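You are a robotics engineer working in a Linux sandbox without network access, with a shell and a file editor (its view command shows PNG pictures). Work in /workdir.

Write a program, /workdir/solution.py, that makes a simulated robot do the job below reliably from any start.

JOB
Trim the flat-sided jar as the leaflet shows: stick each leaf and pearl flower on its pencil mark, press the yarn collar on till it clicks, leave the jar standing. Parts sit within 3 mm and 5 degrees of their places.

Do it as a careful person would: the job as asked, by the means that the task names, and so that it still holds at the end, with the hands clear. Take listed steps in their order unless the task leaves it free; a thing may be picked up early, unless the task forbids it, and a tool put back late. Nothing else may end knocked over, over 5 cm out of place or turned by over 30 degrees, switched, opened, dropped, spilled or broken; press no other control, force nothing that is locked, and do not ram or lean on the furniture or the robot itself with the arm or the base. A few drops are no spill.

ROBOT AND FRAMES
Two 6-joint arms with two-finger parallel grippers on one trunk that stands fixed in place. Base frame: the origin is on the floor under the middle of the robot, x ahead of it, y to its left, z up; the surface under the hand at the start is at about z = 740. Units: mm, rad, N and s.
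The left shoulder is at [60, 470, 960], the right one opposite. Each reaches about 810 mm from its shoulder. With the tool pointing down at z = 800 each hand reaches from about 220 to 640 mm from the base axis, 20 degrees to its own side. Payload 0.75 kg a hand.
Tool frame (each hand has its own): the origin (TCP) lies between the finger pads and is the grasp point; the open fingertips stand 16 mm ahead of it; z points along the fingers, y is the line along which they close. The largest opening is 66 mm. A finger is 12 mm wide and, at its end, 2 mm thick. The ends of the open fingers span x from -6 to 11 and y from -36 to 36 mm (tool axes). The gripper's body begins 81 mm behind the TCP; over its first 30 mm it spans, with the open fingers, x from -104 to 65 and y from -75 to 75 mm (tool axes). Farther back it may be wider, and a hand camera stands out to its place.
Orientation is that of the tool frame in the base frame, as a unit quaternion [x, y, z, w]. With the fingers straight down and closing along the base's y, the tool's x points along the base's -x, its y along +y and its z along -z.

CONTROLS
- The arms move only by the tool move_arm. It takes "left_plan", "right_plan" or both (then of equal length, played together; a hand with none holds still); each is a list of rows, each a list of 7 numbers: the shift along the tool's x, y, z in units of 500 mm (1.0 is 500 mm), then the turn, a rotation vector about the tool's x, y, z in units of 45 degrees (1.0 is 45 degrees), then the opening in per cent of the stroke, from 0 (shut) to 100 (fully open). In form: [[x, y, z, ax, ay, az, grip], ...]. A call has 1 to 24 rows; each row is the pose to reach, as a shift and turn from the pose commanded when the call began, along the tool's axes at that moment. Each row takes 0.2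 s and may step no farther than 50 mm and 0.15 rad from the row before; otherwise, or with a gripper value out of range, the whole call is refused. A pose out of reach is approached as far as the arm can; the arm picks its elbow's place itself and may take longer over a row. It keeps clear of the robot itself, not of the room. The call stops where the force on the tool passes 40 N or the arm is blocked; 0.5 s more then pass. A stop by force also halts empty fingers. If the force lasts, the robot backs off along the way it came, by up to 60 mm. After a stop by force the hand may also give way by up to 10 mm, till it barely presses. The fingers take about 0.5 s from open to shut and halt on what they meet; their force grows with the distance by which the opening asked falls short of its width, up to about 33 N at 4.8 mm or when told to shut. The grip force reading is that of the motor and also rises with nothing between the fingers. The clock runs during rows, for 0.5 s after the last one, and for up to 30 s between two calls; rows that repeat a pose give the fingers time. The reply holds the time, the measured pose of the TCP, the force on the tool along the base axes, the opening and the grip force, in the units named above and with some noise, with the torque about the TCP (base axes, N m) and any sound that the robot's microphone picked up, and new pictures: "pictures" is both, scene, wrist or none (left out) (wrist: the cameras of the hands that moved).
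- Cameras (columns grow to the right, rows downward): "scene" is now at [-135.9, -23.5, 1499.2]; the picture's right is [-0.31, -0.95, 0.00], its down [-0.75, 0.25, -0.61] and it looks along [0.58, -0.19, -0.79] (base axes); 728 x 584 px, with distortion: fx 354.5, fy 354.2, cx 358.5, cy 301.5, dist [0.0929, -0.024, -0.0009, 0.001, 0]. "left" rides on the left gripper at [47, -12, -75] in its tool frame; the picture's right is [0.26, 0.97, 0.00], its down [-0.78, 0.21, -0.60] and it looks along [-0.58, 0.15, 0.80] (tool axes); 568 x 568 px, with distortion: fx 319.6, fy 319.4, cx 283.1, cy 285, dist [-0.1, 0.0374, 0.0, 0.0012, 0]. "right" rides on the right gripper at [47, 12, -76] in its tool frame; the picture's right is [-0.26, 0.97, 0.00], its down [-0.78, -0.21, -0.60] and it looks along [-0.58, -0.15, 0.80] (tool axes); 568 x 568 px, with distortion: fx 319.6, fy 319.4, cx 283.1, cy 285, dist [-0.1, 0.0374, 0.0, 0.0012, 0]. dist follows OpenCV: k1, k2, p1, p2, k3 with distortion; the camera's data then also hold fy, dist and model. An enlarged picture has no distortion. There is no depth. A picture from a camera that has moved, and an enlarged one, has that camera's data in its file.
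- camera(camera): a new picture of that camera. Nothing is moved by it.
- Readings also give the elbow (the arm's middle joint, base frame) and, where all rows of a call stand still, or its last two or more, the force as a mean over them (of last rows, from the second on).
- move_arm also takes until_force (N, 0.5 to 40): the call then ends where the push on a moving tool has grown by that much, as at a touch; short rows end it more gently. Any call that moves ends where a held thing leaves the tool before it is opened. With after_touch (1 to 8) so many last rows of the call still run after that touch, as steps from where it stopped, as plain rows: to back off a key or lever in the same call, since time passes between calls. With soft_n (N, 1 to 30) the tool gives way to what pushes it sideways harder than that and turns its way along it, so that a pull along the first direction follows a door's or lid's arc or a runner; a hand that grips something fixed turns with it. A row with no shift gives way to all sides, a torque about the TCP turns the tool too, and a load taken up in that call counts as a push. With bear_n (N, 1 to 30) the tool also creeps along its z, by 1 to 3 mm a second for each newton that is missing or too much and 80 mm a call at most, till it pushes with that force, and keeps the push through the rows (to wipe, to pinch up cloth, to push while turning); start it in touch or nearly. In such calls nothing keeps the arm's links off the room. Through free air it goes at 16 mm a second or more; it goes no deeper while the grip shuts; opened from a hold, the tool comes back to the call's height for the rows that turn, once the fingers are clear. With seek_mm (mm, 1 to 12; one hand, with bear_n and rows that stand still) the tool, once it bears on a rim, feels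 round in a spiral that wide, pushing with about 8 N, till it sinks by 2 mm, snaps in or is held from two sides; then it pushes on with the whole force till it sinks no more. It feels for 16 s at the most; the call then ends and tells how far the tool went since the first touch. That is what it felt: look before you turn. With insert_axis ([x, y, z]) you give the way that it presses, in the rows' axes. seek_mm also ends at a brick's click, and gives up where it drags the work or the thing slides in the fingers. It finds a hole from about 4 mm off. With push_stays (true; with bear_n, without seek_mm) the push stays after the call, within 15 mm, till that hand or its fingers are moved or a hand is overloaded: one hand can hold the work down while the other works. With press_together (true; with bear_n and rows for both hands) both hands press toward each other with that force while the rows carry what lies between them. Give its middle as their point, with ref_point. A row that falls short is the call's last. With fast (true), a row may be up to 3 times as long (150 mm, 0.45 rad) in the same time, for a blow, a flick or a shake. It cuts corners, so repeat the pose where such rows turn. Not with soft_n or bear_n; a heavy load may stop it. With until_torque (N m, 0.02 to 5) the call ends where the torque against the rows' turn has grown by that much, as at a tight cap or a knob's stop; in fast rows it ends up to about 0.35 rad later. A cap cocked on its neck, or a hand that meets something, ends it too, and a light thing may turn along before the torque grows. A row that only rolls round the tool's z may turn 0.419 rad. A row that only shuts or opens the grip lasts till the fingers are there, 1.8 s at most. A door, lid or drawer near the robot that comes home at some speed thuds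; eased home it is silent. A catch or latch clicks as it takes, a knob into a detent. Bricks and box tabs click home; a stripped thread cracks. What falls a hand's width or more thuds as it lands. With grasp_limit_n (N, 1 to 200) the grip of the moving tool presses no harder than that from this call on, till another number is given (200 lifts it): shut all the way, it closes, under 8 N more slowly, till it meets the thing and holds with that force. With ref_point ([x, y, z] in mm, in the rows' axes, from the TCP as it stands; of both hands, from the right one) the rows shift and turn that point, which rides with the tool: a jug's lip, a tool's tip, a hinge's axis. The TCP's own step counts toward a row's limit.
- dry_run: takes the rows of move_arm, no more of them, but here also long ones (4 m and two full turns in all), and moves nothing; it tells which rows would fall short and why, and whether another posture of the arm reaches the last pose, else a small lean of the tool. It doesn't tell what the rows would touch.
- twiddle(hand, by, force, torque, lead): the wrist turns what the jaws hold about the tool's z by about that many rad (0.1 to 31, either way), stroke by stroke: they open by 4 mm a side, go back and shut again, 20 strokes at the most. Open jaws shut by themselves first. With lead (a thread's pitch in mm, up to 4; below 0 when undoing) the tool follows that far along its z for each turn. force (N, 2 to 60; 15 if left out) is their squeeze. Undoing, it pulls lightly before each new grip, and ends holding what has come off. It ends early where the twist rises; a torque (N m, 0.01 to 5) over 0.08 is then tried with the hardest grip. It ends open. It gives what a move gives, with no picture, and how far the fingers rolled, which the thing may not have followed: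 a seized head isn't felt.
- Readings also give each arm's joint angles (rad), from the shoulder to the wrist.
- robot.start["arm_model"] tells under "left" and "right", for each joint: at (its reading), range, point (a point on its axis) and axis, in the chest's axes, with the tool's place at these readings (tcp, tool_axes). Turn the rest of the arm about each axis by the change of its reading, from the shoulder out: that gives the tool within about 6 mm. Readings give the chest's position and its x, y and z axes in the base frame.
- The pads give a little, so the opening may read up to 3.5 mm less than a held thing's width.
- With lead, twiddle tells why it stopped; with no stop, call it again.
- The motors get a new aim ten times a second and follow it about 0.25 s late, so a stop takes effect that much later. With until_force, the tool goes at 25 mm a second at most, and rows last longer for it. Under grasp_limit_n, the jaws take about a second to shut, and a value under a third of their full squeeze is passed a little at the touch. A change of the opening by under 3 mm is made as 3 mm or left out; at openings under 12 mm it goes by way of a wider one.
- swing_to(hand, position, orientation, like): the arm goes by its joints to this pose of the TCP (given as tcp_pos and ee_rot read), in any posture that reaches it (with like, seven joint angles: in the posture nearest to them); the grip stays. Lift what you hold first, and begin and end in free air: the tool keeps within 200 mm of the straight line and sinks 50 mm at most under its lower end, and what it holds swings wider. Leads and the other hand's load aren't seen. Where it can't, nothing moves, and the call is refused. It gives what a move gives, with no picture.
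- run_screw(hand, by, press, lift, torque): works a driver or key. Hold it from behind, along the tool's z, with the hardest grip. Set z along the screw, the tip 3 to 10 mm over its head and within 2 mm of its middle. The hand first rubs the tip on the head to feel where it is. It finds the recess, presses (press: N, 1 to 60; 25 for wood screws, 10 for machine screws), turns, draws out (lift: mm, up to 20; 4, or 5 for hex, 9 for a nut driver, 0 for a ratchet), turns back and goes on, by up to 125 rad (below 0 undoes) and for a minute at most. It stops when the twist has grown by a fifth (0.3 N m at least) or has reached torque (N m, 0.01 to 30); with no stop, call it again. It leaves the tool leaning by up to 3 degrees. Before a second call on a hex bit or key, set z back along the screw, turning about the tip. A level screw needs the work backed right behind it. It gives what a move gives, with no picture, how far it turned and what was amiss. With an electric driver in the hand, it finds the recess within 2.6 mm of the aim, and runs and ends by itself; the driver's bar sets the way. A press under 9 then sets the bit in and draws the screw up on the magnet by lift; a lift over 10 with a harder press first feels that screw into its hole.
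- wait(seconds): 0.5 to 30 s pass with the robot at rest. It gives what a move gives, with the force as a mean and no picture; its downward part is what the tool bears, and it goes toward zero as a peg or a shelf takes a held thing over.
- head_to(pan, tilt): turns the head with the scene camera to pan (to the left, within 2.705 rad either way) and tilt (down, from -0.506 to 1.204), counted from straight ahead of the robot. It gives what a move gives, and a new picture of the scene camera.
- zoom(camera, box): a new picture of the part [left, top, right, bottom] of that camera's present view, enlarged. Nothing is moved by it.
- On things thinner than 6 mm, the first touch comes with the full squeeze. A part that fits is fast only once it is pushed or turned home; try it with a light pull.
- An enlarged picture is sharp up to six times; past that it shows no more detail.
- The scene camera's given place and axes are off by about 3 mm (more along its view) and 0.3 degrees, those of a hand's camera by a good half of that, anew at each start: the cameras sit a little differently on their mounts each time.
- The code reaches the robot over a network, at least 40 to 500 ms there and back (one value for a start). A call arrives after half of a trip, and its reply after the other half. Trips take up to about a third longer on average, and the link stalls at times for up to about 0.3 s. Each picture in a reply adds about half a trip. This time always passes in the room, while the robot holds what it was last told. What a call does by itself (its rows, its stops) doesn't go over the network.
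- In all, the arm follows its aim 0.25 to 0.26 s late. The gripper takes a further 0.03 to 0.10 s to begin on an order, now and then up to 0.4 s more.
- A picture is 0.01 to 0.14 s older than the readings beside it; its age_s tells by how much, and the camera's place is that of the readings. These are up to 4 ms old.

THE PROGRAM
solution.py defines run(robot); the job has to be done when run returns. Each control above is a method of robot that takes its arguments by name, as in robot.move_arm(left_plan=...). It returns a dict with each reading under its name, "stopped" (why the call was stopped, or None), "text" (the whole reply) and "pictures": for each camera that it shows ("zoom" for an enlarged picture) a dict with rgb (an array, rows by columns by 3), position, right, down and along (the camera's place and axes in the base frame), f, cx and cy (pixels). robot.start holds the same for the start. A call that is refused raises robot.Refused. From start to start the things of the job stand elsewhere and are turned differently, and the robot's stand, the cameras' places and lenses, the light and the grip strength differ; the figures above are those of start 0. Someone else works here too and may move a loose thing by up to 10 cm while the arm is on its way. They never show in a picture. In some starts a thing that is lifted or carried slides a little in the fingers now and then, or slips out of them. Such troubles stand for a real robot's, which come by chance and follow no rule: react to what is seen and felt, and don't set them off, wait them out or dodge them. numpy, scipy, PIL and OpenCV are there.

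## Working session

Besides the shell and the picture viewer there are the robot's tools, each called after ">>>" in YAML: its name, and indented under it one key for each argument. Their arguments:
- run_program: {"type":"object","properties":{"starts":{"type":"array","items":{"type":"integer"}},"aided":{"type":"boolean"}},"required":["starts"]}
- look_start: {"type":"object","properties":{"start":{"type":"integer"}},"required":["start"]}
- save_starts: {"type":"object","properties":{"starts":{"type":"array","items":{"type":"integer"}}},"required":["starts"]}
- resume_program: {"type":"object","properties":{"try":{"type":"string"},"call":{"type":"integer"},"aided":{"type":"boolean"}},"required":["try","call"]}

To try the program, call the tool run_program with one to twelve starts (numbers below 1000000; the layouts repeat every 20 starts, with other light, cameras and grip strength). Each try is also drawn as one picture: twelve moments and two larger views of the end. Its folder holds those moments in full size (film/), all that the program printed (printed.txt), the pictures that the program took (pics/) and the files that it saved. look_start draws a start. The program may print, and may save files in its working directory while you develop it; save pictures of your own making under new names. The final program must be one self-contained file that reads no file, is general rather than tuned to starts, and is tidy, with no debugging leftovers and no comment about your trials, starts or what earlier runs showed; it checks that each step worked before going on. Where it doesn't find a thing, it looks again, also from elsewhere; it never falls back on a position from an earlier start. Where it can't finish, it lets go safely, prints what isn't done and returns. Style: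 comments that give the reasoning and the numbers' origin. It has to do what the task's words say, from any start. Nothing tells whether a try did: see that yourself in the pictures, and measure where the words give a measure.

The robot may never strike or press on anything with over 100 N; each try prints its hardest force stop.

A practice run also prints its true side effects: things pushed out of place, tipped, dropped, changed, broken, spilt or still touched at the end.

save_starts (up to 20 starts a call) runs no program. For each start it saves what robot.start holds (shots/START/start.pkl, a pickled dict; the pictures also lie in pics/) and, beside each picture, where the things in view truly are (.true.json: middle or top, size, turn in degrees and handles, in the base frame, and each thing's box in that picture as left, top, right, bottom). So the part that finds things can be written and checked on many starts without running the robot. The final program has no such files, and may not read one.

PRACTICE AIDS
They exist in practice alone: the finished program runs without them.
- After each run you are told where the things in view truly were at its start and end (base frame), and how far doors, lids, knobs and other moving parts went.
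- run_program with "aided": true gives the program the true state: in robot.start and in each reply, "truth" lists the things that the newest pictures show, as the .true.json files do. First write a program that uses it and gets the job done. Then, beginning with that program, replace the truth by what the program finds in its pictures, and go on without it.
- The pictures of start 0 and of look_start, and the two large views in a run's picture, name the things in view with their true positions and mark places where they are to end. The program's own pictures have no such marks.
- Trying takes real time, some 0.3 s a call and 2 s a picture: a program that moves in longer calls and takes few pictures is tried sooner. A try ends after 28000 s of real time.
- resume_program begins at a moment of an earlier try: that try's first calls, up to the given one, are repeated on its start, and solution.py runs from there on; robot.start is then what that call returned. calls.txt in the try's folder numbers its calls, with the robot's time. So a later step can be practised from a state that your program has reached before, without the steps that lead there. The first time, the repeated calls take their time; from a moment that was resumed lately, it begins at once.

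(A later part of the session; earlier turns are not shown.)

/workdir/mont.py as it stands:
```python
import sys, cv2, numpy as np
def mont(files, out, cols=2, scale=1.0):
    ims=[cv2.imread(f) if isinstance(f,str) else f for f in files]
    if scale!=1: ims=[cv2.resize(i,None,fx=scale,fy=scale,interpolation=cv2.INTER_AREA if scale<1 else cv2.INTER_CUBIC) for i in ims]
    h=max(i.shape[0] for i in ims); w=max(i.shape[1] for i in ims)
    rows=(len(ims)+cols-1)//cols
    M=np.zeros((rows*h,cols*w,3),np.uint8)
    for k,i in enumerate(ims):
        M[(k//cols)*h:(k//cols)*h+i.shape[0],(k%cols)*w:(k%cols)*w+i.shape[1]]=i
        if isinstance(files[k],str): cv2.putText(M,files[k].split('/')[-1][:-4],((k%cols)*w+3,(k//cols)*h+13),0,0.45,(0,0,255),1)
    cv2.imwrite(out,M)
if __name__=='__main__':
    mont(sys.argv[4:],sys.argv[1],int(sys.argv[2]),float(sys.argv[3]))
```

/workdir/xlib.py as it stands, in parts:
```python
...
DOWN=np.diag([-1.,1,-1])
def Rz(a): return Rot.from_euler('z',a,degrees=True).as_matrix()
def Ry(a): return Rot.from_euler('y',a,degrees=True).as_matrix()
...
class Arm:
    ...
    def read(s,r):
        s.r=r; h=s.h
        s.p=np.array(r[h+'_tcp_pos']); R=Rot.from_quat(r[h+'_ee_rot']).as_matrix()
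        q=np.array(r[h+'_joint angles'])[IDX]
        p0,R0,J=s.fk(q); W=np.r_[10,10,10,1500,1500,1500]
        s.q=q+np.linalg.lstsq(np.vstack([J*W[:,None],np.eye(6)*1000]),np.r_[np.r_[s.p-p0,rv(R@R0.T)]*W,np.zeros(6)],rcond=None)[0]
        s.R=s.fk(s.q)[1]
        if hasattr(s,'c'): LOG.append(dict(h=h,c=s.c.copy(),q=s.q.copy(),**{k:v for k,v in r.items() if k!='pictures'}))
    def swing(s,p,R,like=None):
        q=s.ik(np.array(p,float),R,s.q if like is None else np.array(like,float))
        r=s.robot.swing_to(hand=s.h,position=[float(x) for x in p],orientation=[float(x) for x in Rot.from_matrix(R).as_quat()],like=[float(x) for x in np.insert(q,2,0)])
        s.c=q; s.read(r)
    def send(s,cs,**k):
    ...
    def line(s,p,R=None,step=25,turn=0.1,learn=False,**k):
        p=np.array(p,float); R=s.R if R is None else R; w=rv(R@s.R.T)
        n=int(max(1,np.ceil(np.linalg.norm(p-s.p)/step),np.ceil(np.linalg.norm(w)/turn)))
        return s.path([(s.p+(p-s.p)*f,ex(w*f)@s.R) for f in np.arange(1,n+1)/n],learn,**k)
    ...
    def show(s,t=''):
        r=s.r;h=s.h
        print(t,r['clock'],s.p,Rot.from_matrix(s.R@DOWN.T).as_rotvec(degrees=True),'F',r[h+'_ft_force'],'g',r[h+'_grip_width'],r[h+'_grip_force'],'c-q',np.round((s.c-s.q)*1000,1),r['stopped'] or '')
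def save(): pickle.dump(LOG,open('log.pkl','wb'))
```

>>> run_program:
  starts: [3]

```text
start 3: the program ran to its end; ended at 192 s after 198 calls; force stops 0; side effects: none; picture: runs/004_start3/film.png
truly, at the start (base frame, mm): flat-sided jar middle [505.0, -50.0, 804.0], turned -90.0 degrees; glitter leaf middle [387.0, 212.0, 772.0], turned -89.0 degrees; glitter leaf middle [452.0, 214.0, 772.0], turned -89.0 degrees; glitter leaf middle [517.0, 215.0, 772.0], turned -89.0 degrees; large pearl flower middle [430.0, -302.0, 773.0], turned -74.0 degrees; large pearl flower middle [502.0, -282.0, 773.0], turned -40.0 degrees; large pearl flower middle [522.0, -354.0, 773.0], turned -23.0 degrees; yarn collar middle [515.0, 284.0, 766.0], turned 114.0 degrees; leaf board middle [451.0, 249.0, 755.0], turned -89.0 degrees; flower board middle [485.0, -333.0, 755.0], turned -74.0 degrees
truly, at the end (base frame, mm): flat-sided jar middle [505.0, -50.0, 804.0], turned -90.0 degrees; glitter leaf middle [387.0, 212.0, 772.0], turned -89.0 degrees; glitter leaf middle [452.0, 214.0, 772.0], turned -89.0 degrees; glitter leaf middle [517.0, 215.0, 772.0], turned -89.0 degrees; large pearl flower middle [430.0, -302.0, 773.0], turned -74.0 degrees; large pearl flower middle [450.0, -374.0, 773.0], turned -57.0 degrees; large pearl flower middle [522.0, -354.0, 773.0], turned -23.0 degrees; yarn collar middle [515.0, 284.0, 766.0], turned 114.0 degrees; flower board middle [485.0, -333.0, 755.0], turned -74.0 degrees; leaf board middle [451.0, 249.0, 755.0], turned -89.0 degrees; jar leaflet middle [768.0, -107.0, 873.0], turned -96.0 degrees
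0.89 -0.57] [[-4, -38, -21, -2, -9, -4], [3, -3, -2, 3, 5, 5]]
 [ 0.95 -0.36 -0.39] [-0.05  0.34 -0.29] [-0.45  0.84 -0.89] [-0.35 -1.16  0.81] [[-3, -34, -17, -3, -7, -4], [5, -3, -10, 3, 8, 5]]
 [-0.08 -1.29 -0.34] [-0.88 -0.49 -1.14] [1.52 3.01 2.06] [ 0.92  0.71 -1.64] [[-4, -37, -16, -3, 2, -6], [5, -5, -4, 4, 3, 3]]
 [-1.08  1.05 -0.6 ] [0.12 0.15 1.7 ] [ 0.92 -1.05 -1.5 ] [-0.58 -0.75 -2.3 ] [[-4, -36, -18, -3, 1, -5], [3, -9, -7, 4, 7, -2]]
 [0.27 0.42 1.31] [ 0.17 -0.08  0.31] [ 0.17 -0.38 -1.19] [ 0.47 -1.48 -1.59] [[-4, -38, -27, -3, -3, -3], [5, -7, -3, 2, 14, 2]]
 [0.26 0.93 3.68] [0.16 0.23 0.68] [ 0.76 -0.67 -1.92] [0.66 0.73 2.98] [[-4, -35, -16, 1, -8, -2], [3, -7, 4, 4, 5, -2]]
 [-1.73  1.04 -3.89] [0.07 0.34 1.61] [ 0.37 -1.06  1.61] [0.07 0.64 1.21] [[-2, -39, -11, 0, -2, -2], [3, -3, 2, -1, -5, 2]]
swing 146.8 [ 456.9 -360.9  847.4] [-0.7   1.81 -0.25] F [3.8, 1.5, -2.1] g 66.1 0.0 c-q [ -1.6 -32.4   2.9   3.8  -4.2  -7.9] 
 [ 0.59 -1.04  3.41] [-1.51  0.16  0.21] [-1.21  0.86 -1.69] [ 1.99 -0.14  0.91] [[-3, -31, -11, 0, -2, -3], [3, -2, 2, 3, -2, -1]]
 [-1.97 -0.12 -2.1 ] [ 0.03  0.08 -0.1 ] [2.13 0.08 0.5 ] [-1.47 -0.52 -0.8 ] [[-4, -30, -15, 1, -1, -4], [3, -4, 0, 3, 3, 1]]
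 [0.94 0.64 1.42] [-0.06 -0.06  0.02] [ 0.14 -0.66 -0.08] [-0.66  0.44 -1.28] [[-3, -30, -16, -1, 3, 0], [3, -4, -4, 1, 6, 0]]
 [0.4  0.15 0.8 ] [-0.6  -0.15 -0.4 ] [-0.8   0.35 -0.2 ] [ 0.3  -0.05  0.5 ] [[-3, -30, -14, -4, 2, 3], [3, -4, -4, 0, 1, 2]]
 [1.21 0.19 1.58] [1.21 0.09 2.08] [-0.59 -0.71 -0.82] [-0.79 -0.01 -0.62] [[-3, -28, -8, -2, -5, -5], [3, -7, -1, 1, -3, 2]]
 [-0.97 -0.35  0.45] [ 1.03 -0.45 -0.05] [ 0.93  0.15 -0.25] [ 0.03  0.15 -0.25] [[-3, -28, -11, -5, -3, 3], [5, -4, -1, 1, 3, 4]]
 [-0.46 -0.72 -0.59] [-0.26  0.38 -0.79] [ 0.84  0.48 -0.69] [-0.56 -1.02  0.01] [[0, -33, -10, -2, -6, -5], [5, -6, 0, -2, 2, 6]]
 [ 0.37 -0.02  0.78] [-0.83  0.38 -1.22] [-1.33 -0.22 -1.92] [ 0.97 -0.32  0.18] [[-3, -33, -13, -1, 1, -2], [4, -7, -5, 4, 5, -1]]
 [0.11 0.09 0.13] [0.11 0.39 0.03] [0.21 0.29 1.43] [ 0.01 -0.01  0.03] [[-3, -32, -11, -3, 3, -3], [4, -5, -6, 2, 1, 1]]
 [2.72 0.99 1.24] [-1.58 -0.21  1.34] [-1.58 -0.91 -0.26] [-0.08  0.19 -0.86] [[-1, -29, -16, -2, 0, -1], [2, -4, -1, -2, 0, 3]]
 [0.82 1.61 0.45] [ 0.72 -0.59 -0.35] [-2.28 -0.29 -1.15] [-0.88 -0.49 -0.95] [[-4, -28, -19, 3, 4, 0], [-1, -4, -6, 5, 6, 3]]
 [ 0.54 -2.09  1.13] [-0.56  1.41  1.13] [-0.06 -0.59 -0.07] [ 0.04 -0.79 -1.67] [[-3, -29, -19, 1, -3, 0], [4, -4, -4, 3, 6, 2]]
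```

```bash
cd /workdir; cat > e3.py <<'EOF'
def run(robot):
    a=Arm(robot,'right'); o=Arm(robot,'left'); o.swing([300,400,1000],DOWN); a.read(o.r)
    a.swing([340,-10,850],DOWN)
    c0=a.c.copy(); q0=a.q.copy()
    def pr(t): print(t,'c',np.round((a.c-c0)*1000,1),'q',np.round((a.q-q0)*1000,1),'c-q',np.round((a.c-a.q)*1000,1),a.r['right_ft_force'])
    v=np.array([0.5,1,1,0.5,1,0.5])*1e-3
    a.send([a.c-v*30]); pr('back')
    for i in range(16): a.send([a.c-v]); pr('-')
    a.send([a.c+v*14]); pr('fw')
    for i in range(36): a.send([a.c+v]); pr('+')
    a.read(robot.wait(seconds=5)); pr('wait')
    for n in (1,3,8,1,3,8):
        for sg in (-1,1):
            c=a.c.copy(); a.send([c+sg*v*60*(k+1)/n for k in range(n)]); pr(f'ramp {n}')
    save()
EOF
cat xlib.py e3.py > solution.py
```

```text
(no output)
```

>>> run_program:
  starts: [3]

```text
start 3: the program crashed; ended at 54 s after 58 calls; force stops 0; side effects: none; picture: runs/005_start3/film.png
truly, at the start (base frame, mm): flat-sided jar middle [505.0, -50.0, 804.0], turned -90.0 degrees; glitter leaf middle [387.0, 212.0, 772.0], turned -89.0 degrees; glitter leaf middle [452.0, 214.0, 772.0], turned -89.0 degrees; glitter leaf middle [517.0, 215.0, 772.0], turned -89.0 degrees; large pearl flower middle [430.0, -302.0, 773.0], turned -74.0 degrees; large pearl flower middle [502.0, -282.0, 773.0], turned -40.0 degrees; large pearl flower middle [522.0, -354.0, 773.0], turned -23.0 degrees; yarn collar middle [515.0, 284.0, 766.0], turned 114.0 degrees; leaf board middle [451.0, 249.0, 755.0], turned -89.0 degrees; flower board middle [485.0, -333.0, 755.0], turned -74.0 degrees
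truly, at the end (base frame, mm): flat-sided jar middle [505.0, -50.0, 804.0], turned -90.0 degrees; glitter leaf middle [387.0, 212.0, 772.0], turned -89.0 degrees; glitter leaf middle [452.0, 214.0, 772.0], turned -89.0 degrees; glitter leaf middle [517.0, 215.0, 772.0], turned -89.0 degrees; large pearl flower middle [502.0, -282.0, 773.0], turned -40.0 degrees; large pearl flower middle [522.0, -354.0, 773.0], turned -23.0 degrees; yarn collar middle [515.0, 284.0, 766.0], turned 114.0 degrees; leaf board middle [451.0, 249.0, 755.0], turned -89.0 degrees; flower board middle [485.0, -333.0, 755.0], turned -74.0 degrees; jar leaflet middle [768.0, -107.0, 873.0], turned -96.0 degrees
.3 -12.6  -1.    6.7   6.8] [0.5, 1.3, 0.9]
+ c [-3.5 -7.  -7.  -3.5 -7.  -3.5] q [ -8.8  -6.6 -10.4  -4.7 -14.2  -4.7] c-q [  2.7  -5.9 -11.8   1.3   5.    2.7] [-3.4, -4.0, 0.5]
+ c [-3. -6. -6. -3. -6. -3.] q [ -8.4  -3.1 -11.1  -3.3  -6.5  -3.3] c-q [  2.8  -8.4 -10.2   0.5  -1.7   1.8] [-2.7, -4.6, 0.0]
+ c [-2.5 -5.  -5.  -2.5 -5.  -2.5] q [ -8.6  -1.5 -11.4  -2.2  -6.7  -3.7] c-q [ 3.5 -9.  -8.9 -0.1 -0.5  2.7] [-2.4, -4.8, 0.6]
+ c [-2. -4. -4. -2. -4. -2.] q [ -8.6  -1.  -11.5  -2.2  -6.8  -3.7] c-q [ 4.  -8.5 -7.7  0.4  0.6  3.2] [-2.9, -3.7, 0.5]
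+ c [-1.5 -3.  -3.  -1.5 -3.  -1.5] q [ -7.1   1.5 -11.4  -3.6  -6.5   1.3] c-q [  3.  -10.1  -6.8   2.3   1.3  -1.3] [-3.4, -5.8, -0.5]
+ c [-1. -2. -2. -1. -2. -1.] q [ -6.1   2.9 -12.1  -3.6  -4.5   1.3] c-q [  2.4 -10.4  -5.1   2.8   0.3  -0.8] [-2.4, -3.4, -0.1]
+ c [-0.5 -1.  -1.  -0.5 -1.  -0.5] q [ -5.6   9.3 -19.1  -1.6   4.    2.6] c-q [  2.4 -15.9   2.8   1.2  -7.2  -1.6] [-1.4, -1.3, 0.1]
+ c [-0.  0. -0.  0. -0. -0.] q [ -5.6   9.2 -17.6  -1.6  -1.6   3.2] c-q [  2.9 -14.8   2.3   1.8  -0.6  -1.7] [0.9, 1.7, 0.7]
+ c [0.5 1.  1.  0.5 1.  0.5] q [-5.1  9.  -5.8 -2.4 -6.5  3.7] c-q [  3.  -13.5  -8.5   3.1   5.3  -1.7] [1.2, 0.7, 0.4]
+ c [1. 2. 2. 1. 2. 1.] q [-4.3  9.1 -5.6 -2.3 -6.6  5.9] c-q [  2.7 -12.6  -7.6   3.5   6.4  -3.4] [1.5, 2.6, 0.8]
+ c [1.5 3.  3.  1.5 3.  1.5] q [-4.9  8.9 -4.6  1.8  4.2  4.7] c-q [  3.8 -11.4  -7.6  -0.1  -3.4  -1.7] [-2.6, -4.7, -0.7]
+ c [2. 4. 4. 2. 4. 2.] q [-4.8  9.6 -7.3  1.8  6.1  4.8] c-q [  4.2 -11.1  -3.9   0.4  -4.4  -1.3] [-1.5, -3.7, 0.2]
wait c [2. 4. 4. 2. 4. 2.] q [-4.2 10.3 -8.3  2.   6.2  5.2] c-q [  3.6 -11.8  -2.9   0.2  -4.4  -1.7] [-1.7, -2.7, -0.7]
Traceback (most recent call last):
  File "solution.py", line 102, in run
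    c=a.c.copy(); a.send([c+sg*v*60*(k+1)/n for k in range(n)]); pr(f'ramp {n}')
                  ~~~~~~^^^^^^^^^^^^^^^^^^^^^^^^^^^^^^^^^^^^^^^
  File "solution.py", line 54, in send
    r=s.robot.move_arm(**{s.h+'_plan':rows},**(k if not len(cs) else {}))
Refused: row 1 steps farther than a row can; nothing moved
```

```bash
cd /workdir; cat runs/005*/printed.txt | sed 's/ c \[[^]]*\]//' | tr -s ' '
```

```text
back q [-18.3 1.1 -28.7 -10.7 -27.8 -14.8] c-q [ 0.6 -36.6 -16.5 -4.1 -4.4 1.3] [0.4, 2.1, -2.5]
- q [-18.5 1.8 -38.4 -11.3 -29.2 -14.9] c-q [ 0.4 -38.3 -7.9 -4. -4. 0.8] [0.7, 0.0, -1.5]
- q [-18.6 -0. -38.1 -10.6 -29.2 -15.1] c-q [ -0. -37.5 -9.2 -5.2 -5. 0.6] [2.6, 3.3, -1.1]
- q [-18.7 0.1 -39.3 -10.6 -28.3 -15.1] c-q [ -0.5 -38.6 -9. -5.7 -6.9 0.1] [2.2, 1.7, -2.4]
- q [-18.5 -0.1 -41.2 -18.1 -28.5 -14.9] c-q [ -1.1 -39.4 -8. 1.3 -7.7 -0.6] [0.6, 0.7, -2.2]
- q [-18.4 -2.3 -41.9 -18.3 -36. -15.4] c-q [ -1.7 -38.2 -8.4 1. -1.3 -0.6] [3.8, 5.0, -1.0]
- q [-18.6 -2.9 -42.2 -17.7 -36.4 -15.7] c-q [ -2.1 -38.6 -9.1 -0.2 -1.8 -0.9] [-1.1, 0.1, -2.6]
- q [-18.7 -3.4 -42.5 -17.7 -36. -15.8] c-q [ -2.4 -39.1 -9.8 -0.6 -3.2 -1.3] [0.6, 1.9, -2.5]
- q [-19.1 -4. -45.2 -17.5 -36.5 -16.1] c-q [ -2.6 -39.6 -8.1 -1.3 -3.7 -1.4] [-0.3, 0.8, -1.5]
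- q [-19.2 -4. -49.7 -17.1 -36.6 -16.6] c-q [ -2.9 -40.5 -4.6 -2.2 -4.6 -1.4] [1.8, 4.1, -1.7]
- q [-20.1 -4.9 -49.2 -17.5 -36.1 -18.5] c-q [ -2.5 -40.6 -6.1 -2.3 -6.1 -0. ] [1.4, 4.4, -2.4]
- q [-20.3 -5.1 -53.7 -17.7 -35.1 -17.2] c-q [ -2.9 -41.4 -2.6 -2.6 -8.1 -1.8] [1.7, 1.9, -2.4]
- q [-21.6 -8.9 -51.6 -18.2 -42.2 -20. ] c-q [ -2. -38.6 -5.7 -2.6 -2.1 0.5] [3.1, 5.7, -2.1]
- q [-22. -13. -50.3 -18. -44.7 -20.3] c-q [ -2.1 -35.6 -8. -3.3 -0.5 0.3] [5.8, 6.9, -0.9]
- q [-22.8 -13.5 -50. -17. -45.3 -21.7] c-q [ -1.9 -36. -9.3 -4.8 -0.9 1.2] [1.3, 2.9, -2.0]
- q [-23.8 -14. -51. -17. -45.3 -22.4] c-q [ -1.3 -36.6 -9.3 -5.3 -1.9 1.4] [3.6, 5.4, -1.2]
- q [-24.5 -14.4 -51.1 -18. -45.5 -23.3] c-q [ -1.2 -37.1 -10.1 -4.8 -2.7 1.8] [-0.4, 0.5, -2.1]
fw q [-24.8 -14.6 -48.8 -16.6 -34.5 -22.4] c-q [ 6.1 -22.9 1.5 0.7 0.3 7.9] [1.1, 2.8, -0.3]
+ q [-24.5 -15. -43.1 -15.7 -34.4 -22.4] c-q [ 6.3 -21.5 -3.2 0.4 1.2 8.4] [2.5, 3.5, -1.1]
+ q [-23.6 -15.2 -37. -15.6 -36.4 -21.1] c-q [ 6. -20.3 -8.3 0.8 4.2 7.6] [3.1, 3.5, 0.0]
+ q [-21.5 -14.9 -37.7 -16.6 -30.8 -18.9] c-q [ 4.4 -19.6 -6.6 2.3 -0.4 5.9] [-0.7, -2.0, -1.0]
+ q [-19.1 -15.6 -37.4 -16.7 -30.3 -16.3] c-q [ 2.4 -17.9 -5.9 2.9 0.1 3.8] [1.3, 0.8, 0.7]
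+ q [-18.9 -15.5 -37.5 -16.7 -30.3 -16.1] c-q [ 2.7 -17. -4.8 3.4 1.1 4.1] [0.5, 0.1, -0.7]
+ q [-18.6 -15.4 -34.7 -16.6 -32.1 -15.9] c-q [ 2.9 -16.1 -6.6 3.8 3.8 4.4] [0.6, 0.1, -0.2]
+ q [-18. -15.7 -30.4 -17.3 -32.5 -14.7] c-q [ 2.8 -14.8 -9.9 5. 5.3 3.7] [2.6, 3.2, 0.5]
+ q [-16.4 -15.9 -29.7 -17.2 -32.5 -11.6] c-q [ 1.7 -13.6 -9.5 5.4 6.2 1.1] [0.0, -0.5, 0.2]
+ q [-16.8 -15. -31.5 -9.4 -27.6 -13.5] c-q [ 2.7 -13.5 -6.7 -1.9 2.4 3.5] [-0.9, -2.8, 0.3]
+ q [-16.7 -15.1 -31.4 -9.3 -27.6 -13.4] c-q [ 3.1 -12.4 -5.9 -1.5 3.4 3.9] [1.2, 1.6, 0.4]
+ q [-16.7 -15.2 -31. -11.1 -23.9 -11.1] c-q [ 3.5 -11.3 -5.2 0.8 0.7 2. ] [-1.2, -3.3, 0.0]
+ q [-16.5 -15.1 -30.8 -11.1 -24. -11. ] c-q [ 3.9 -10.4 -4.4 1.3 1.8 2.5] [1.4, 0.4, 0.5]
+ q [-15.1 -14.2 -30.4 -10. -15.1 -9.9] c-q [ 3. -10.3 -3.8 0.7 -6.2 1.9] [-2.2, -5.8, -0.8]
+ q [-15. -14.1 -30.3 -10. -15.1 -9.9] c-q [ 3.4 -9.4 -3. 1.2 -5.1 2.3] [-0.9, -1.0, 1.7]
+ q [-15.3 -13.9 -25.4 -10.1 -21.2 -10. ] c-q [ 4.2 -8.6 -6.8 1.8 1.9 3. ] [0.6, 1.8, 1.3]
+ q [-15.6 -8.6 -28.3 -7.2 -13.6 -10.8] c-q [ 4.9 -12.9 -2.9 -0.6 -4.6 4.2] [-3.3, -6.7, 0.1]
+ q [-14.9 -8.5 -28.2 -7. -13.7 -10.3] c-q [ 4.7 -12. -2.1 -0.3 -3.5 4.3] [0.9, 1.1, 1.4]
+ q [-13.8 -8.3 -28.5 -7.9 -14.8 -9.4] c-q [ 4.2 -11.2 -0.8 1.1 -1.4 3.9] [1.2, 1.6, 2.0]
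+ q [-13.1 -8.2 -26.7 -5.8 -11.9 -9.3] c-q [ 3.9 -10.3 -1.6 -0.5 -3.3 4.3] [-1.6, -3.8, 0.5]
+ q [-12.6 -7.8 -26.8 -6.4 -11.3 -8.9] c-q [ 4. -9.7 -0.5 0.6 -2.9 4.4] [0.1, -0.6, 0.7]
+ q [-12.5 -7.9 -25.5 -6.4 -12.2 -8.8] c-q [ 4.4 -8.6 -0.8 1. -1. 4.8] [0.1, 0.4, 1.8]
+ q [-12.9 -7.1 -25.3 -3.5 -11.6 -9.6] c-q [ 5.2 -8.4 0.1 -1.3 -0.6 6.1] [-1.3, -0.9, 0.9]
+ q [-12.4 -7.3 -21.6 -3.7 -11.2 -9.2] c-q [ 5.2 -7.2 -2.7 -0.6 -0. 6.2] [1.2, 0.9, 1.8]
+ q [-12.3 -7.2 -10.7 -2.8 -16.9 -9.3] c-q [ 5.6 -6.3 -12.6 -1. 6.7 6.8] [0.5, 1.3, 0.9]
+ q [ -8.8 -6.6 -10.4 -4.7 -14.2 -4.7] c-q [ 2.7 -5.9 -11.8 1.3 5. 2.7] [-3.4, -4.0, 0.5]
+ q [ -8.4 -3.1 -11.1 -3.3 -6.5 -3.3] c-q [ 2.8 -8.4 -10.2 0.5 -1.7 1.8] [-2.7, -4.6, 0.0]
+ q [ -8.6 -1.5 -11.4 -2.2 -6.7 -3.7] c-q [ 3.5 -9. -8.9 -0.1 -0.5 2.7] [-2.4, -4.8, 0.6]
+ q [ -8.6 -1. -11.5 -2.2 -6.8 -3.7] c-q [ 4. -8.5 -7.7 0.4 0.6 3.2] [-2.9, -3.7, 0.5]
+ q [ -7.1 1.5 -11.4 -3.6 -6.5 1.3] c-q [ 3. -10.1 -6.8 2.3 1.3 -1.3] [-3.4, -5.8, -0.5]
+ q [ -6.1 2.9 -12.1 -3.6 -4.5 1.3] c-q [ 2.4 -10.4 -5.1 2.8 0.3 -0.8] [-2.4, -3.4, -0.1]
+ q [ -5.6 9.3 -19.1 -1.6 4. 2.6] c-q [ 2.4 -15.9 2.8 1.2 -7.2 -1.6] [-1.4, -1.3, 0.1]
+ q [ -5.6 9.2 -17.6 -1.6 -1.6 3.2] c-q [ 2.9 -14.8 2.3 1.8 -0.6 -1.7] [0.9, 1.7, 0.7]
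+ q [-5.1 9. -5.8 -2.4 -6.5 3.7] c-q [ 3. -13.5 -8.5 3.1 5.3 -1.7] [1.2, 0.7, 0.4]
+ q [-4.3 9.1 -5.6 -2.3 -6.6 5.9] c-q [ 2.7 -12.6 -7.6 3.5 6.4 -3.4] [1.5, 2.6, 0.8]
+ q [-4.9 8.9 -4.6 1.8 4.2 4.7] c-q [ 3.8 -11.4 -7.6 -0.1 -3.4 -1.7] [-2.6, -4.7, -0.7]
+ q [-4.8 9.6 -7.3 1.8 6.1 4.8] c-q [ 4.2 -11.1 -3.9 0.4 -4.4 -1.3] [-1.5, -3.7, 0.2]
wait q [-4.2 10.3 -8.3 2. 6.2 5.2] c-q [ 3.6 -11.8 -2.9 0.2 -4.4 -1.7] [-1.7, -2.7, -0.7]
Traceback (most recent call last):
 File "solution.py", line 102, in run
 c=a.c.copy(); a.send([c+sg*v*60*(k+1)/n for k in range(n)]); pr(f'ramp {n}')
 ~~~~~~^^^^^^^^^^^^^^^^^^^^^^^^^^^^^^^^^^^^^^^
 File "solution.py", line 54, in send
 r=s.robot.move_arm(**{s.h+'_plan':rows},**(k if not len(cs) else {}))
Refused: row 1 steps farther than a row can; nothing moved
```

```bash
cd /workdir; cat > e4.py <<'EOF'
def run(robot):
    a=Arm(robot,'right'); o=Arm(robot,'left'); o.swing([300,400,1000],DOWN); a.read(o.r)
    a.swing([300,-500,1000],DOWN)
    r=robot.camera(camera='scene'); c=r['pictures']['scene']
    jar=[t for t in r['truth']['things'] if 'sided' in t['name']][0] if isinstance(r['truth'],dict) else [t for t in r['truth'] if 'sided' in t['name']][0]
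    print(r['truth'])
    b=jar['box']; m=[(b[0]+b[2])/2,(b[1]+b[3])/2]
    robot.zoom(camera='scene',box=[m[0]-50,m[1]-40,m[0]+50,m[1]+40])
    J=np.array(jar['centre']); 
    # camera level, looking at the face
    for yaw,pit,dz,back in ((0,53,0,100),(0,53,55,100),(0,20,110,60)):
        R=Rz(yaw)@Ry(-pit)@DOWN
        a.swing([J[0]-back-60,J[1],J[2]+dz+90],R); 
        a.line([J[0]-back,J[1],J[2]+dz+30],R); a.show()
        robot.camera(camera='right')
        robot.zoom(camera='right',box=[142,100,426,384])
        a.line([J[0]-back-60,J[1],J[2]+dz+90],R)
    save()
EOF
cat xlib.py e4.py > solution.py
```

```text
(no output)
```

>>> run_program:
  starts: [0,3,12,16]
  aided: true

```text
start 0: the program crashed; ended at 4 s after 3 calls; force stops 0; side effects: none; picture: runs/006_start0/film.png
truly, at the start (base frame, mm): flat-sided jar middle [455.0, -100.0, 804.0], turned -90.0 degrees; glitter leaf middle [326.0, 132.0, 772.0], turned -92.0 degrees; glitter leaf middle [391.0, 130.0, 772.0], turned -92.0 degrees; glitter leaf middle [456.0, 128.0, 772.0], turned -92.0 degrees; large pearl flower middle [409.0, -325.0, 773.0], turned -80.0 degrees; large pearl flower middle [423.0, -399.0, 773.0], turned -63.0 degrees; large pearl flower middle [483.0, -312.0, 773.0], turned -46.0 degrees; large pearl flower middle [497.0, -386.0, 773.0], turned -29.0 degrees; yarn collar middle [468.0, 189.0, 766.0], turned -77.0 degrees; leaf board middle [392.0, 165.0, 755.0], turned -92.0 degrees; jar leaflet middle [710.0, 5.0, 873.0], turned -78.0 degrees; flower board middle [462.0, -362.0, 755.0], turned -80.0 degrees
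truly, at the end (base frame, mm): flat-sided jar middle [455.0, -100.0, 804.0], turned -90.0 degrees; glitter leaf middle [326.0, 132.0, 772.0], turned -92.0 degrees; glitter leaf middle [391.0, 130.0, 772.0], turned -92.0 degrees; glitter leaf middle [456.0, 128.0, 772.0], turned -92.0 degrees; large pearl flower middle [409.0, -325.0, 773.0], turned -80.0 degrees; large pearl flower middle [423.0, -399.0, 773.0], turned -63.0 degrees; large pearl flower middle [483.0, -312.0, 773.0], turned -46.0 degrees; large pearl flower middle [497.0, -386.0, 773.0], turned -29.0 degrees; yarn collar middle [468.0, 189.0, 766.0], turned -77.0 degrees; flower board middle [462.0, -362.0, 755.0], turned -80.0 degrees; leaf board middle [392.0, 165.0, 755.0], turned -92.0 degrees
[{'name': 'flat-sided jar', 'centre': [455.0, -100.0, 804.0], 'size': [76.0, 50.0, 129.0], 'yaw': -90.0, 'tilt': 0, 'foot_top_z': [740.0, 869.0]}, {'name': 'glitter leaf', 'centre': [326.0, 132.0, 772.0], 'size': [28.0, 11.0, 4.0], 'yaw': -92.0, 'tilt': 0, 'foot_top_z': [770.0, 774.0]}, {'name': 'glitter leaf', 'centre': [391.0, 130.0, 772.0], 'size': [28.0, 11.0, 4.0], 'yaw': -92.0, 'tilt': 0, 'foot_top_z': [770.0, 774.0]}, {'name': 'glitter leaf', 'centre': [456.0, 128.0, 772.0], 'size': [28.0, 11.0, 4.0], 'yaw': -92.0, 'tilt': 0, 'foot_top_z': [770.0, 774.0]}, {'name': 'large pearl flower', 'centre': [409.0, -325.0, 773.0], 'size': [16.0, 15.0, 6.0], 'yaw': -80.0, 'tilt': 0, 'foot_top_z': [770.0, 776.0]}, {'name': 'large pearl flower', 'centre': [423.0, -399.0, 773.0], 'size': [16.0, 15.0, 6.0], 'yaw': -63.0, 'tilt': 0, 'foot_top_z': [770.0, 776.0]}, {'name': 'large pearl flower', 'centre': [483.0, -312.0, 773.0], 'size': [16.0, 15.0, 6.0], 'yaw': -46.0, 'tilt': 0, 'foot_top_z': [770.0, 776.0]}, {'name':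 'large pearl flower', 'centre': [497.0, -386.0, 773.0], 'size': [16.0, 15.0, 6.0], 'yaw': -29.0, 'tilt': 0, 'foot_top_z': [770.0, 776.0]}, {'name': 'yarn collar', 'centre': [468.0, 189.0, 766.0], 'size': [51.0, 51.0, 16.0], 'yaw': -77.0, 'tilt': 0, 'foot_top_z': [758.0, 773.0]}, {'name': 'flower board', 'centre': [462.0, -362.0, 755.0], 'size': [200.0, 240.0, 30.0], 'yaw': -80.0, 'tilt': 0, 'foot_top_z': [740.0, 770.0]}, {'name': 'leaf board', 'centre': [392.0, 165.0, 755.0], 'size': [200.0, 240.0, 30.0], 'yaw': -92.0, 'tilt': 0, 'foot_top_z': [740.0, 770.0]}]
Traceback (most recent call last):
  File "solution.py", line 95, in run
    b=jar['box']; m=[(b[0]+b[2])/2,(b[1]+b[3])/2]
      ~~~^^^^^^^
KeyError: 'box'

start 3: the program crashed; ended at 4 s after 3 calls; force stops 0; side effects: none; picture: runs/006_start3/film.png
truly, at the start (base frame, mm): flat-sided jar middle [505.0, -50.0, 804.0], turned -90.0 degrees; glitter leaf middle [387.0, 212.0, 772.0], turned -89.0 degrees; glitter leaf middle [452.0, 214.0, 772.0], turned -89.0 degrees; glitter leaf middle [517.0, 215.0, 772.0], turned -89.0 degrees; large pearl flower middle [430.0, -302.0, 773.0], turned -74.0 degrees; large pearl flower middle [502.0, -282.0, 773.0], turned -40.0 degrees; large pearl flower middle [522.0, -354.0, 773.0], turned -23.0 degrees; yarn collar middle [515.0, 284.0, 766.0], turned 114.0 degrees; leaf board middle [451.0, 249.0, 755.0], turned -89.0 degrees; flower board middle [485.0, -333.0, 755.0], turned -74.0 degrees
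truly, at the end (base frame, mm): flat-sided jar middle [505.0, -50.0, 804.0], turned -90.0 degrees; glitter leaf middle [387.0, 212.0, 772.0], turned -89.0 degrees; glitter leaf middle [452.0, 214.0, 772.0], turned -89.0 degrees; glitter leaf middle [517.0, 215.0, 772.0], turned -89.0 degrees; yarn collar middle [515.0, 284.0, 766.0], turned 114.0 degrees; leaf board middle [451.0, 249.0, 755.0], turned -89.0 degrees; flower board middle [485.0, -333.0, 755.0], turned -74.0 degrees
[{'name': 'flat-sided jar', 'centre': [505.0, -50.0, 804.0], 'size': [76.0, 50.0, 129.0], 'yaw': -90.0, 'tilt': 0, 'foot_top_z': [740.0, 869.0]}, {'name': 'glitter leaf', 'centre': [387.0, 212.0, 772.0], 'size': [28.0, 11.0, 4.0], 'yaw': -89.0, 'tilt': 0, 'foot_top_z': [770.0, 774.0]}, {'name': 'glitter leaf', 'centre': [452.0, 214.0, 772.0], 'size': [28.0, 11.0, 4.0], 'yaw': -89.0, 'tilt': 0, 'foot_top_z': [770.0, 774.0]}, {'name': 'glitter leaf', 'centre': [517.0, 215.0, 772.0], 'size': [28.0, 11.0, 4.0], 'yaw': -89.0, 'tilt': 0, 'foot_top_z': [770.0, 774.0]}, {'name': 'large pearl flower', 'centre': [430.0, -302.0, 773.0], 'size': [16.0, 15.0, 6.0], 'yaw': -74.0, 'tilt': 0, 'foot_top_z': [770.0, 776.0]}, {'name': 'large pearl flower', 'centre': [502.0, -282.0, 773.0], 'size': [16.0, 15.0, 6.0], 'yaw': -40.0, 'tilt': 0, 'foot_top_z': [770.0, 776.0]}, {'name': 'large pearl flower', 'centre': [522.0, -354.0, 773.0], 'size': [16.0, 15.0, 6.0], 'yaw': -23.0, 'tilt': 0, 'foot_top_z': [770.0, 776.0]}, {'name': 'yarn collar', 'centre': [515.0, 284.0, 766.0], 'size': [51.0, 51.0, 16.0], 'yaw': 114.0, 'tilt': 0, 'foot_top_z': [758.0, 773.0]}, {'name': 'leaf board', 'centre': [451.0, 249.0, 755.0], 'size': [200.0, 240.0, 30.0], 'yaw': -89.0, 'tilt': 0, 'foot_top_z': [740.0, 770.0]}, {'name': 'flower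 board', 'centre': [485.0, -333.0, 755.0], 'size': [200.0, 240.0, 30.0], 'yaw': -74.0, 'tilt': 0, 'foot_top_z': [740.0, 770.0]}]
Traceback (most recent call last):
  File "solution.py", line 95, in run
    b=jar['box']; m=[(b[0]+b[2])/2,(b[1]+b[3])/2]
      ~~~^^^^^^^
KeyError: 'box'

start 12: the program crashed; ended at 5 s after 3 calls; force stops 0; side effects: none; picture: runs/006_start12/film.png
truly, at the start (base frame, mm): flat-sided jar middle [448.0, -44.0, 804.0], turned 5.0 degrees; glitter leaf middle [360.0, 343.0, 772.0], turned -100.0 degrees; glitter leaf middle [424.0, 331.0, 772.0], turned -100.0 degrees; glitter leaf middle [488.0, 320.0, 772.0], turned -100.0 degrees; large pearl flower middle [423.0, -184.0, 773.0], turned -114.0 degrees; large pearl flower middle [392.0, -252.0, 773.0], turned -97.0 degrees; large pearl flower middle [492.0, -215.0, 773.0], turned -80.0 degrees; large pearl flower middle [461.0, -283.0, 773.0], turned -63.0 degrees; yarn collar middle [564.0, 392.0, 762.0], turned 78.0 degrees; flower board middle [446.0, -244.0, 755.0], turned -114.0 degrees; leaf board middle [430.0, 366.0, 755.0], turned -100.0 degrees
truly, at the end (base frame, mm): flat-sided jar middle [448.0, -44.0, 804.0], turned 5.0 degrees; glitter leaf middle [360.0, 343.0, 772.0], turned -100.0 degrees; glitter leaf middle [424.0, 331.0, 772.0], turned -100.0 degrees; glitter leaf middle [488.0, 320.0, 772.0], turned -100.0 degrees; large pearl flower middle [423.0, -184.0, 773.0], turned -114.0 degrees; large pearl flower middle [392.0, -252.0, 773.0], turned -97.0 degrees; large pearl flower middle [492.0, -215.0, 773.0], turned -80.0 degrees; large pearl flower middle [461.0, -283.0, 773.0], turned -63.0 degrees; yarn collar middle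 [564.0, 392.0, 762.0], turned 78.0 degrees; leaf board middle [430.0, 366.0, 755.0], turned -100.0 degrees; flower board middle [446.0, -244.0, 755.0], turned -114.0 degrees
[{'name': 'flat-sided jar', 'centre': [448.0, -44.0, 804.0], 'size': [76.0, 50.0, 129.0], 'yaw': 5.0, 'tilt': 0, 'foot_top_z': [740.0, 869.0]}, {'name': 'glitter leaf', 'centre': [360.0, 343.0, 772.0], 'size': [28.0, 11.0, 4.0], 'yaw': -100.0, 'tilt': 0, 'foot_top_z': [770.0, 774.0]}, {'name': 'glitter leaf', 'centre': [424.0, 331.0, 772.0], 'size': [28.0, 11.0, 4.0], 'yaw': -100.0, 'tilt': 0, 'foot_top_z': [770.0, 774.0]}, {'name': 'glitter leaf', 'centre': [488.0, 320.0, 772.0], 'size': [28.0, 11.0, 4.0], 'yaw': -100.0, 'tilt': 0, 'foot_top_z': [770.0, 774.0]}, {'name': 'large pearl flower', 'centre': [423.0, -184.0, 773.0], 'size': [16.0, 15.0, 6.0], 'yaw': -114.0, 'tilt': 0, 'foot_top_z': [770.0, 776.0]}, {'name': 'large pearl flower', 'centre': [392.0, -252.0, 773.0], 'size': [16.0, 15.0, 6.0], 'yaw': -97.0, 'tilt': 0, 'foot_top_z': [770.0, 776.0]}, {'name': 'large pearl flower', 'centre': [492.0, -215.0, 773.0], 'size': [16.0, 15.0, 6.0], 'yaw': -80.0, 'tilt': 0, 'foot_top_z': [770.0, 776.0]}, {'name': 'large pearl flower', 'centre': [461.0, -283.0, 773.0], 'size': [16.0, 15.0, 6.0], 'yaw': -63.0, 'tilt': 0, 'foot_top_z': [770.0, 776.0]}, {'name': 'yarn collar', 'centre': [564.0, 392.0, 762.0], 'size': [51.0, 51.0, 16.0], 'yaw': 78.0, 'tilt': 37, 'foot_top_z': [739.0, 784.0]}, {'name': 'leaf board', 'centre': [430.0, 366.0, 755.0], 'size': [200.0, 240.0, 30.0], 'yaw': -100.0, 'tilt': 0, 'foot_top_z': [740.0, 770.0]}, {'name': 'flower board', 'centre': [446.0, -244.0, 755.0], 'size': [200.0, 240.0, 30.0], 'yaw': -114.0, 'tilt': 0, 'foot_top_z': [740.0, 770.0]}]
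Traceback (most recent call last):
  File "solution.py", line 95, in run
    b=jar['box']; m=[(b[0]+b[2])/2,(b[1]+b[3])/2]
      ~~~^^^^^^^
KeyError: 'box'

start 16: the program crashed; ended at 4 s after 3 calls; force stops 0; side effects: none; picture: runs/006_start16/film.png
truly, at the start (base frame, mm): flat-sided jar middle [427.0, -96.0, 804.0], turned -3.0 degrees; glitter leaf middle [349.0, 271.0, 772.0], turned -105.0 degrees; glitter leaf middle [411.0, 253.0, 772.0], turned -105.0 degrees; glitter leaf middle [474.0, 236.0, 772.0], turned -105.0 degrees; large pearl flower middle [422.0, -244.0, 773.0], turned -101.0 degrees; large pearl flower middle [407.0, -317.0, 773.0], turned -84.0 degrees; large pearl flower middle [495.0, -258.0, 773.0], turned -67.0 degrees; large pearl flower middle [481.0, -332.0, 773.0], turned -50.0 degrees; yarn collar middle [510.0, 353.0, 766.0], turned -63.0 degrees; flower board middle [457.0, -297.0, 755.0], turned -101.0 degrees; leaf board middle [421.0, 287.0, 755.0], turned -105.0 degrees
truly, at the end (base frame, mm): flat-sided jar middle [427.0, -96.0, 804.0], turned -3.0 degrees; glitter leaf middle [349.0, 271.0, 772.0], turned -105.0 degrees; glitter leaf middle [411.0, 253.0, 772.0], turned -105.0 degrees; glitter leaf middle [474.0, 236.0, 772.0], turned -105.0 degrees; large pearl flower middle [422.0, -244.0, 773.0], turned -101.0 degrees; large pearl flower middle [407.0, -317.0, 773.0], turned -84.0 degrees; large pearl flower middle [495.0, -258.0, 773.0], turned -67.0 degrees; large pearl flower middle [481.0, -332.0, 773.0], turned -50.0 degrees; yarn collar middle [510.0, 353.0, 766.0], turned -63.0 degrees; leaf board middle [421.0, 287.0, 755.0], turned -105.0 degrees; flower board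 middle [457.0, -297.0, 755.0], turned -101.0 degrees
[{'name': 'flat-sided jar', 'centre': [427.0, -96.0, 804.0], 'size': [76.0, 50.0, 129.0], 'yaw': -3.0, 'tilt': 0, 'foot_top_z': [740.0, 869.0]}, {'name': 'glitter leaf', 'centre': [349.0, 271.0, 772.0], 'size': [28.0, 11.0, 4.0], 'yaw': -105.0, 'tilt': 0, 'foot_top_z': [770.0, 774.0]}, {'name': 'glitter leaf', 'centre': [411.0, 253.0, 772.0], 'size': [28.0, 11.0, 4.0], 'yaw': -105.0, 'tilt': 0, 'foot_top_z': [770.0, 774.0]}, {'name': 'glitter leaf', 'centre': [474.0, 236.0, 772.0], 'size': [28.0, 11.0, 4.0], 'yaw': -105.0, 'tilt': 0, 'foot_top_z': [770.0, 774.0]}, {'name': 'large pearl flower', 'centre': [422.0, -244.0, 773.0], 'size': [16.0, 15.0, 6.0], 'yaw': -101.0, 'tilt': 0, 'foot_top_z': [770.0, 776.0]}, {'name': 'large pearl flower', 'centre': [407.0, -317.0, 773.0], 'size': [16.0, 15.0, 6.0], 'yaw': -84.0, 'tilt': 0, 'foot_top_z': [770.0, 776.0]}, {'name': 'large pearl flower', 'centre': [495.0, -258.0, 773.0], 'size': [16.0, 15.0, 6.0], 'yaw': -67.0, 'tilt': 0, 'foot_top_z': [770.0, 776.0]}, {'name': 'large pearl flower', 'centre': [481.0, -332.0, 773.0], 'size': [16.0, 15.0, 6.0], 'yaw': -50.0, 'tilt': 0, 'foot_top_z': [770.0, 776.0]}, {'name': 'yarn collar', 'centre': [510.0, 353.0, 766.0], 'size': [51.0, 51.0, 16.0], 'yaw': -63.0, 'tilt': 0, 'foot_top_z': [758.0, 773.0]}, {'name': 'leaf board', 'centre': [421.0, 287.0, 755.0], 'size': [200.0, 240.0, 30.0], 'yaw': -105.0, 'tilt': 0, 'foot_top_z': [740.0, 770.0]}, {'name': 'flower board', 'centre': [457.0, -297.0, 755.0], 'size': [200.0, 240.0, 30.0], 'yaw': -101.0, 'tilt': 0, 'foot_top_z': [740.0, 770.0]}]
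Traceback (most recent call last):
  File "solution.py", line 95, in run
    b=jar['box']; m=[(b[0]+b[2])/2,(b[1]+b[3])/2]
      ~~~^^^^^^^
KeyError: 'box'
```

```bash
cd /workdir; cat >> xlib.py <<'EOF'
import builtins
_f=open('dbg.txt','w')
def print(*a,**k): builtins.print(*a,**k,file=_f,flush=True)
def project(c,P):
    Q=(np.atleast_2d(P)-c['position'])@np.array([c['right'],c['down'],c['along']]).T
    import cv2
    return cv2.projectPoints(Q.astype(float),np.zeros(3),np.zeros(3),np.array([[c['f'],0,c['cx']],[0,c.get('fy',c['f']),c['cy']],[0,0,1.]]),np.array(c.get('dist',np.zeros(5)),float))[0][:,0]
def szoom(robot,c,P,w=50):
    m=project(c,np.array(P,float))[0]
    return robot.zoom(camera='scene',box=[int(m[0]-w),int(m[1]-w*.8),int(m[0]+w),int(m[1]+w*.8)])
def truth(r,name): return [t for t in r['truth'] if name in t['name']]
EOF
cat > e4.py <<'EOF'
def run(robot):
    a=Arm(robot,'right'); o=Arm(robot,'left'); o.swing([300,400,1000],DOWN); a.read(o.r)
    a.swing([300,-500,1000],DOWN)
    r=robot.camera(camera='scene'); c=r['pictures']['scene']
    J=np.array(truth(r,'sided')[0]['centre']); szoom(robot,c,J)
    for yaw,pit,dz,back in ((0,53,0,100),(0,53,55,100),(0,20,110,60)):
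        R=Rz(yaw)@Ry(-pit)@DOWN
        a.swing([J[0]-back-20,J[1],J[2]+dz+120],R); 
        a.line([J[0]-back,J[1],J[2]+dz+30],R); a.show()
        robot.camera(camera='right')
        robot.zoom(camera='right',box=[142,100,426,384])
        a.line([J[0]-back-20,J[1],J[2]+dz+120],R)
    save()
EOF
cat xlib.py e4.py > solution.py
```

```text
(no output)
```

>>> run_program:
  starts: [3]
  aided: true

```text
start 3: the program ran to its end; ended at 19 s after 19 calls; force stops 0; side effects: none; picture: runs/007_start3/film.png
truly, at the start (base frame, mm): flat-sided jar middle [505.0, -50.0, 804.0], turned -90.0 degrees; glitter leaf middle [387.0, 212.0, 772.0], turned -89.0 degrees; glitter leaf middle [452.0, 214.0, 772.0], turned -89.0 degrees; glitter leaf middle [517.0, 215.0, 772.0], turned -89.0 degrees; large pearl flower middle [430.0, -302.0, 773.0], turned -74.0 degrees; large pearl flower middle [502.0, -282.0, 773.0], turned -40.0 degrees; large pearl flower middle [522.0, -354.0, 773.0], turned -23.0 degrees; yarn collar middle [515.0, 284.0, 766.0], turned 114.0 degrees; leaf board middle [451.0, 249.0, 755.0], turned -89.0 degrees; flower board middle [485.0, -333.0, 755.0], turned -74.0 degrees
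truly, at the end (base frame, mm): flat-sided jar middle [505.0, -50.0, 804.0], turned -90.0 degrees; glitter leaf middle [387.0, 212.0, 772.0], turned -89.0 degrees; glitter leaf middle [452.0, 214.0, 772.0], turned -89.0 degrees; glitter leaf middle [517.0, 215.0, 772.0], turned -89.0 degrees; large pearl flower middle [430.0, -302.0, 773.0], turned -74.0 degrees; large pearl flower middle [502.0, -282.0, 773.0], turned -40.0 degrees; large pearl flower middle [522.0, -354.0, 773.0], turned -23.0 degrees; yarn collar middle [515.0, 284.0, 766.0], turned 114.0 degrees; leaf board middle [451.0, 249.0, 755.0], turned -89.0 degrees; jar leaflet middle [768.0, -107.0, 873.0], turned -96.0 degrees; flower board middle [485.0, -333.0, 755.0], turned -74.0 degrees
```

```bash
cd /workdir; D=$(ls -d runs/*|tail -1); cat $D/dbg.txt; ls $D/pics | grep png; python3 mont.py pics/a.png 4 0.7 $(ls $D/pics/*.png | tail -7)
```

```text
 8.2 [405.1 -51.5 833.3] [  0.2  -52.72  -0.02] F [-1.3, -3.7, 2.3] g 66.1 0.2 c-q [ -1.4  -1.8 -19.3  -2.3   2.3   0.2] 
 12.1 [402.7 -52.3 887.1] [ -0.2  -52.53  -0.01] F [-0.5, 1.0, 1.7] g 66.1 0.1 c-q [-5.7 -1.4 -8.1 -9.8 -4.6  3.5] 
 16.9 [445.1 -52.6 941.8] [ -0.33 -19.68  -0.34] F [0.2, 1.4, 2.6] g 66.1 0.0 c-q [-1.3 -5.4 -4.2 -4.1 -7.4  0.2] 
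000_left.png
000_right.png
000_scene.png
003_scene.png
004_zoom.png
007_right.png
008_zoom.png
013_right.png
014_zoom.png
019_right.png
020_zoom.png
```

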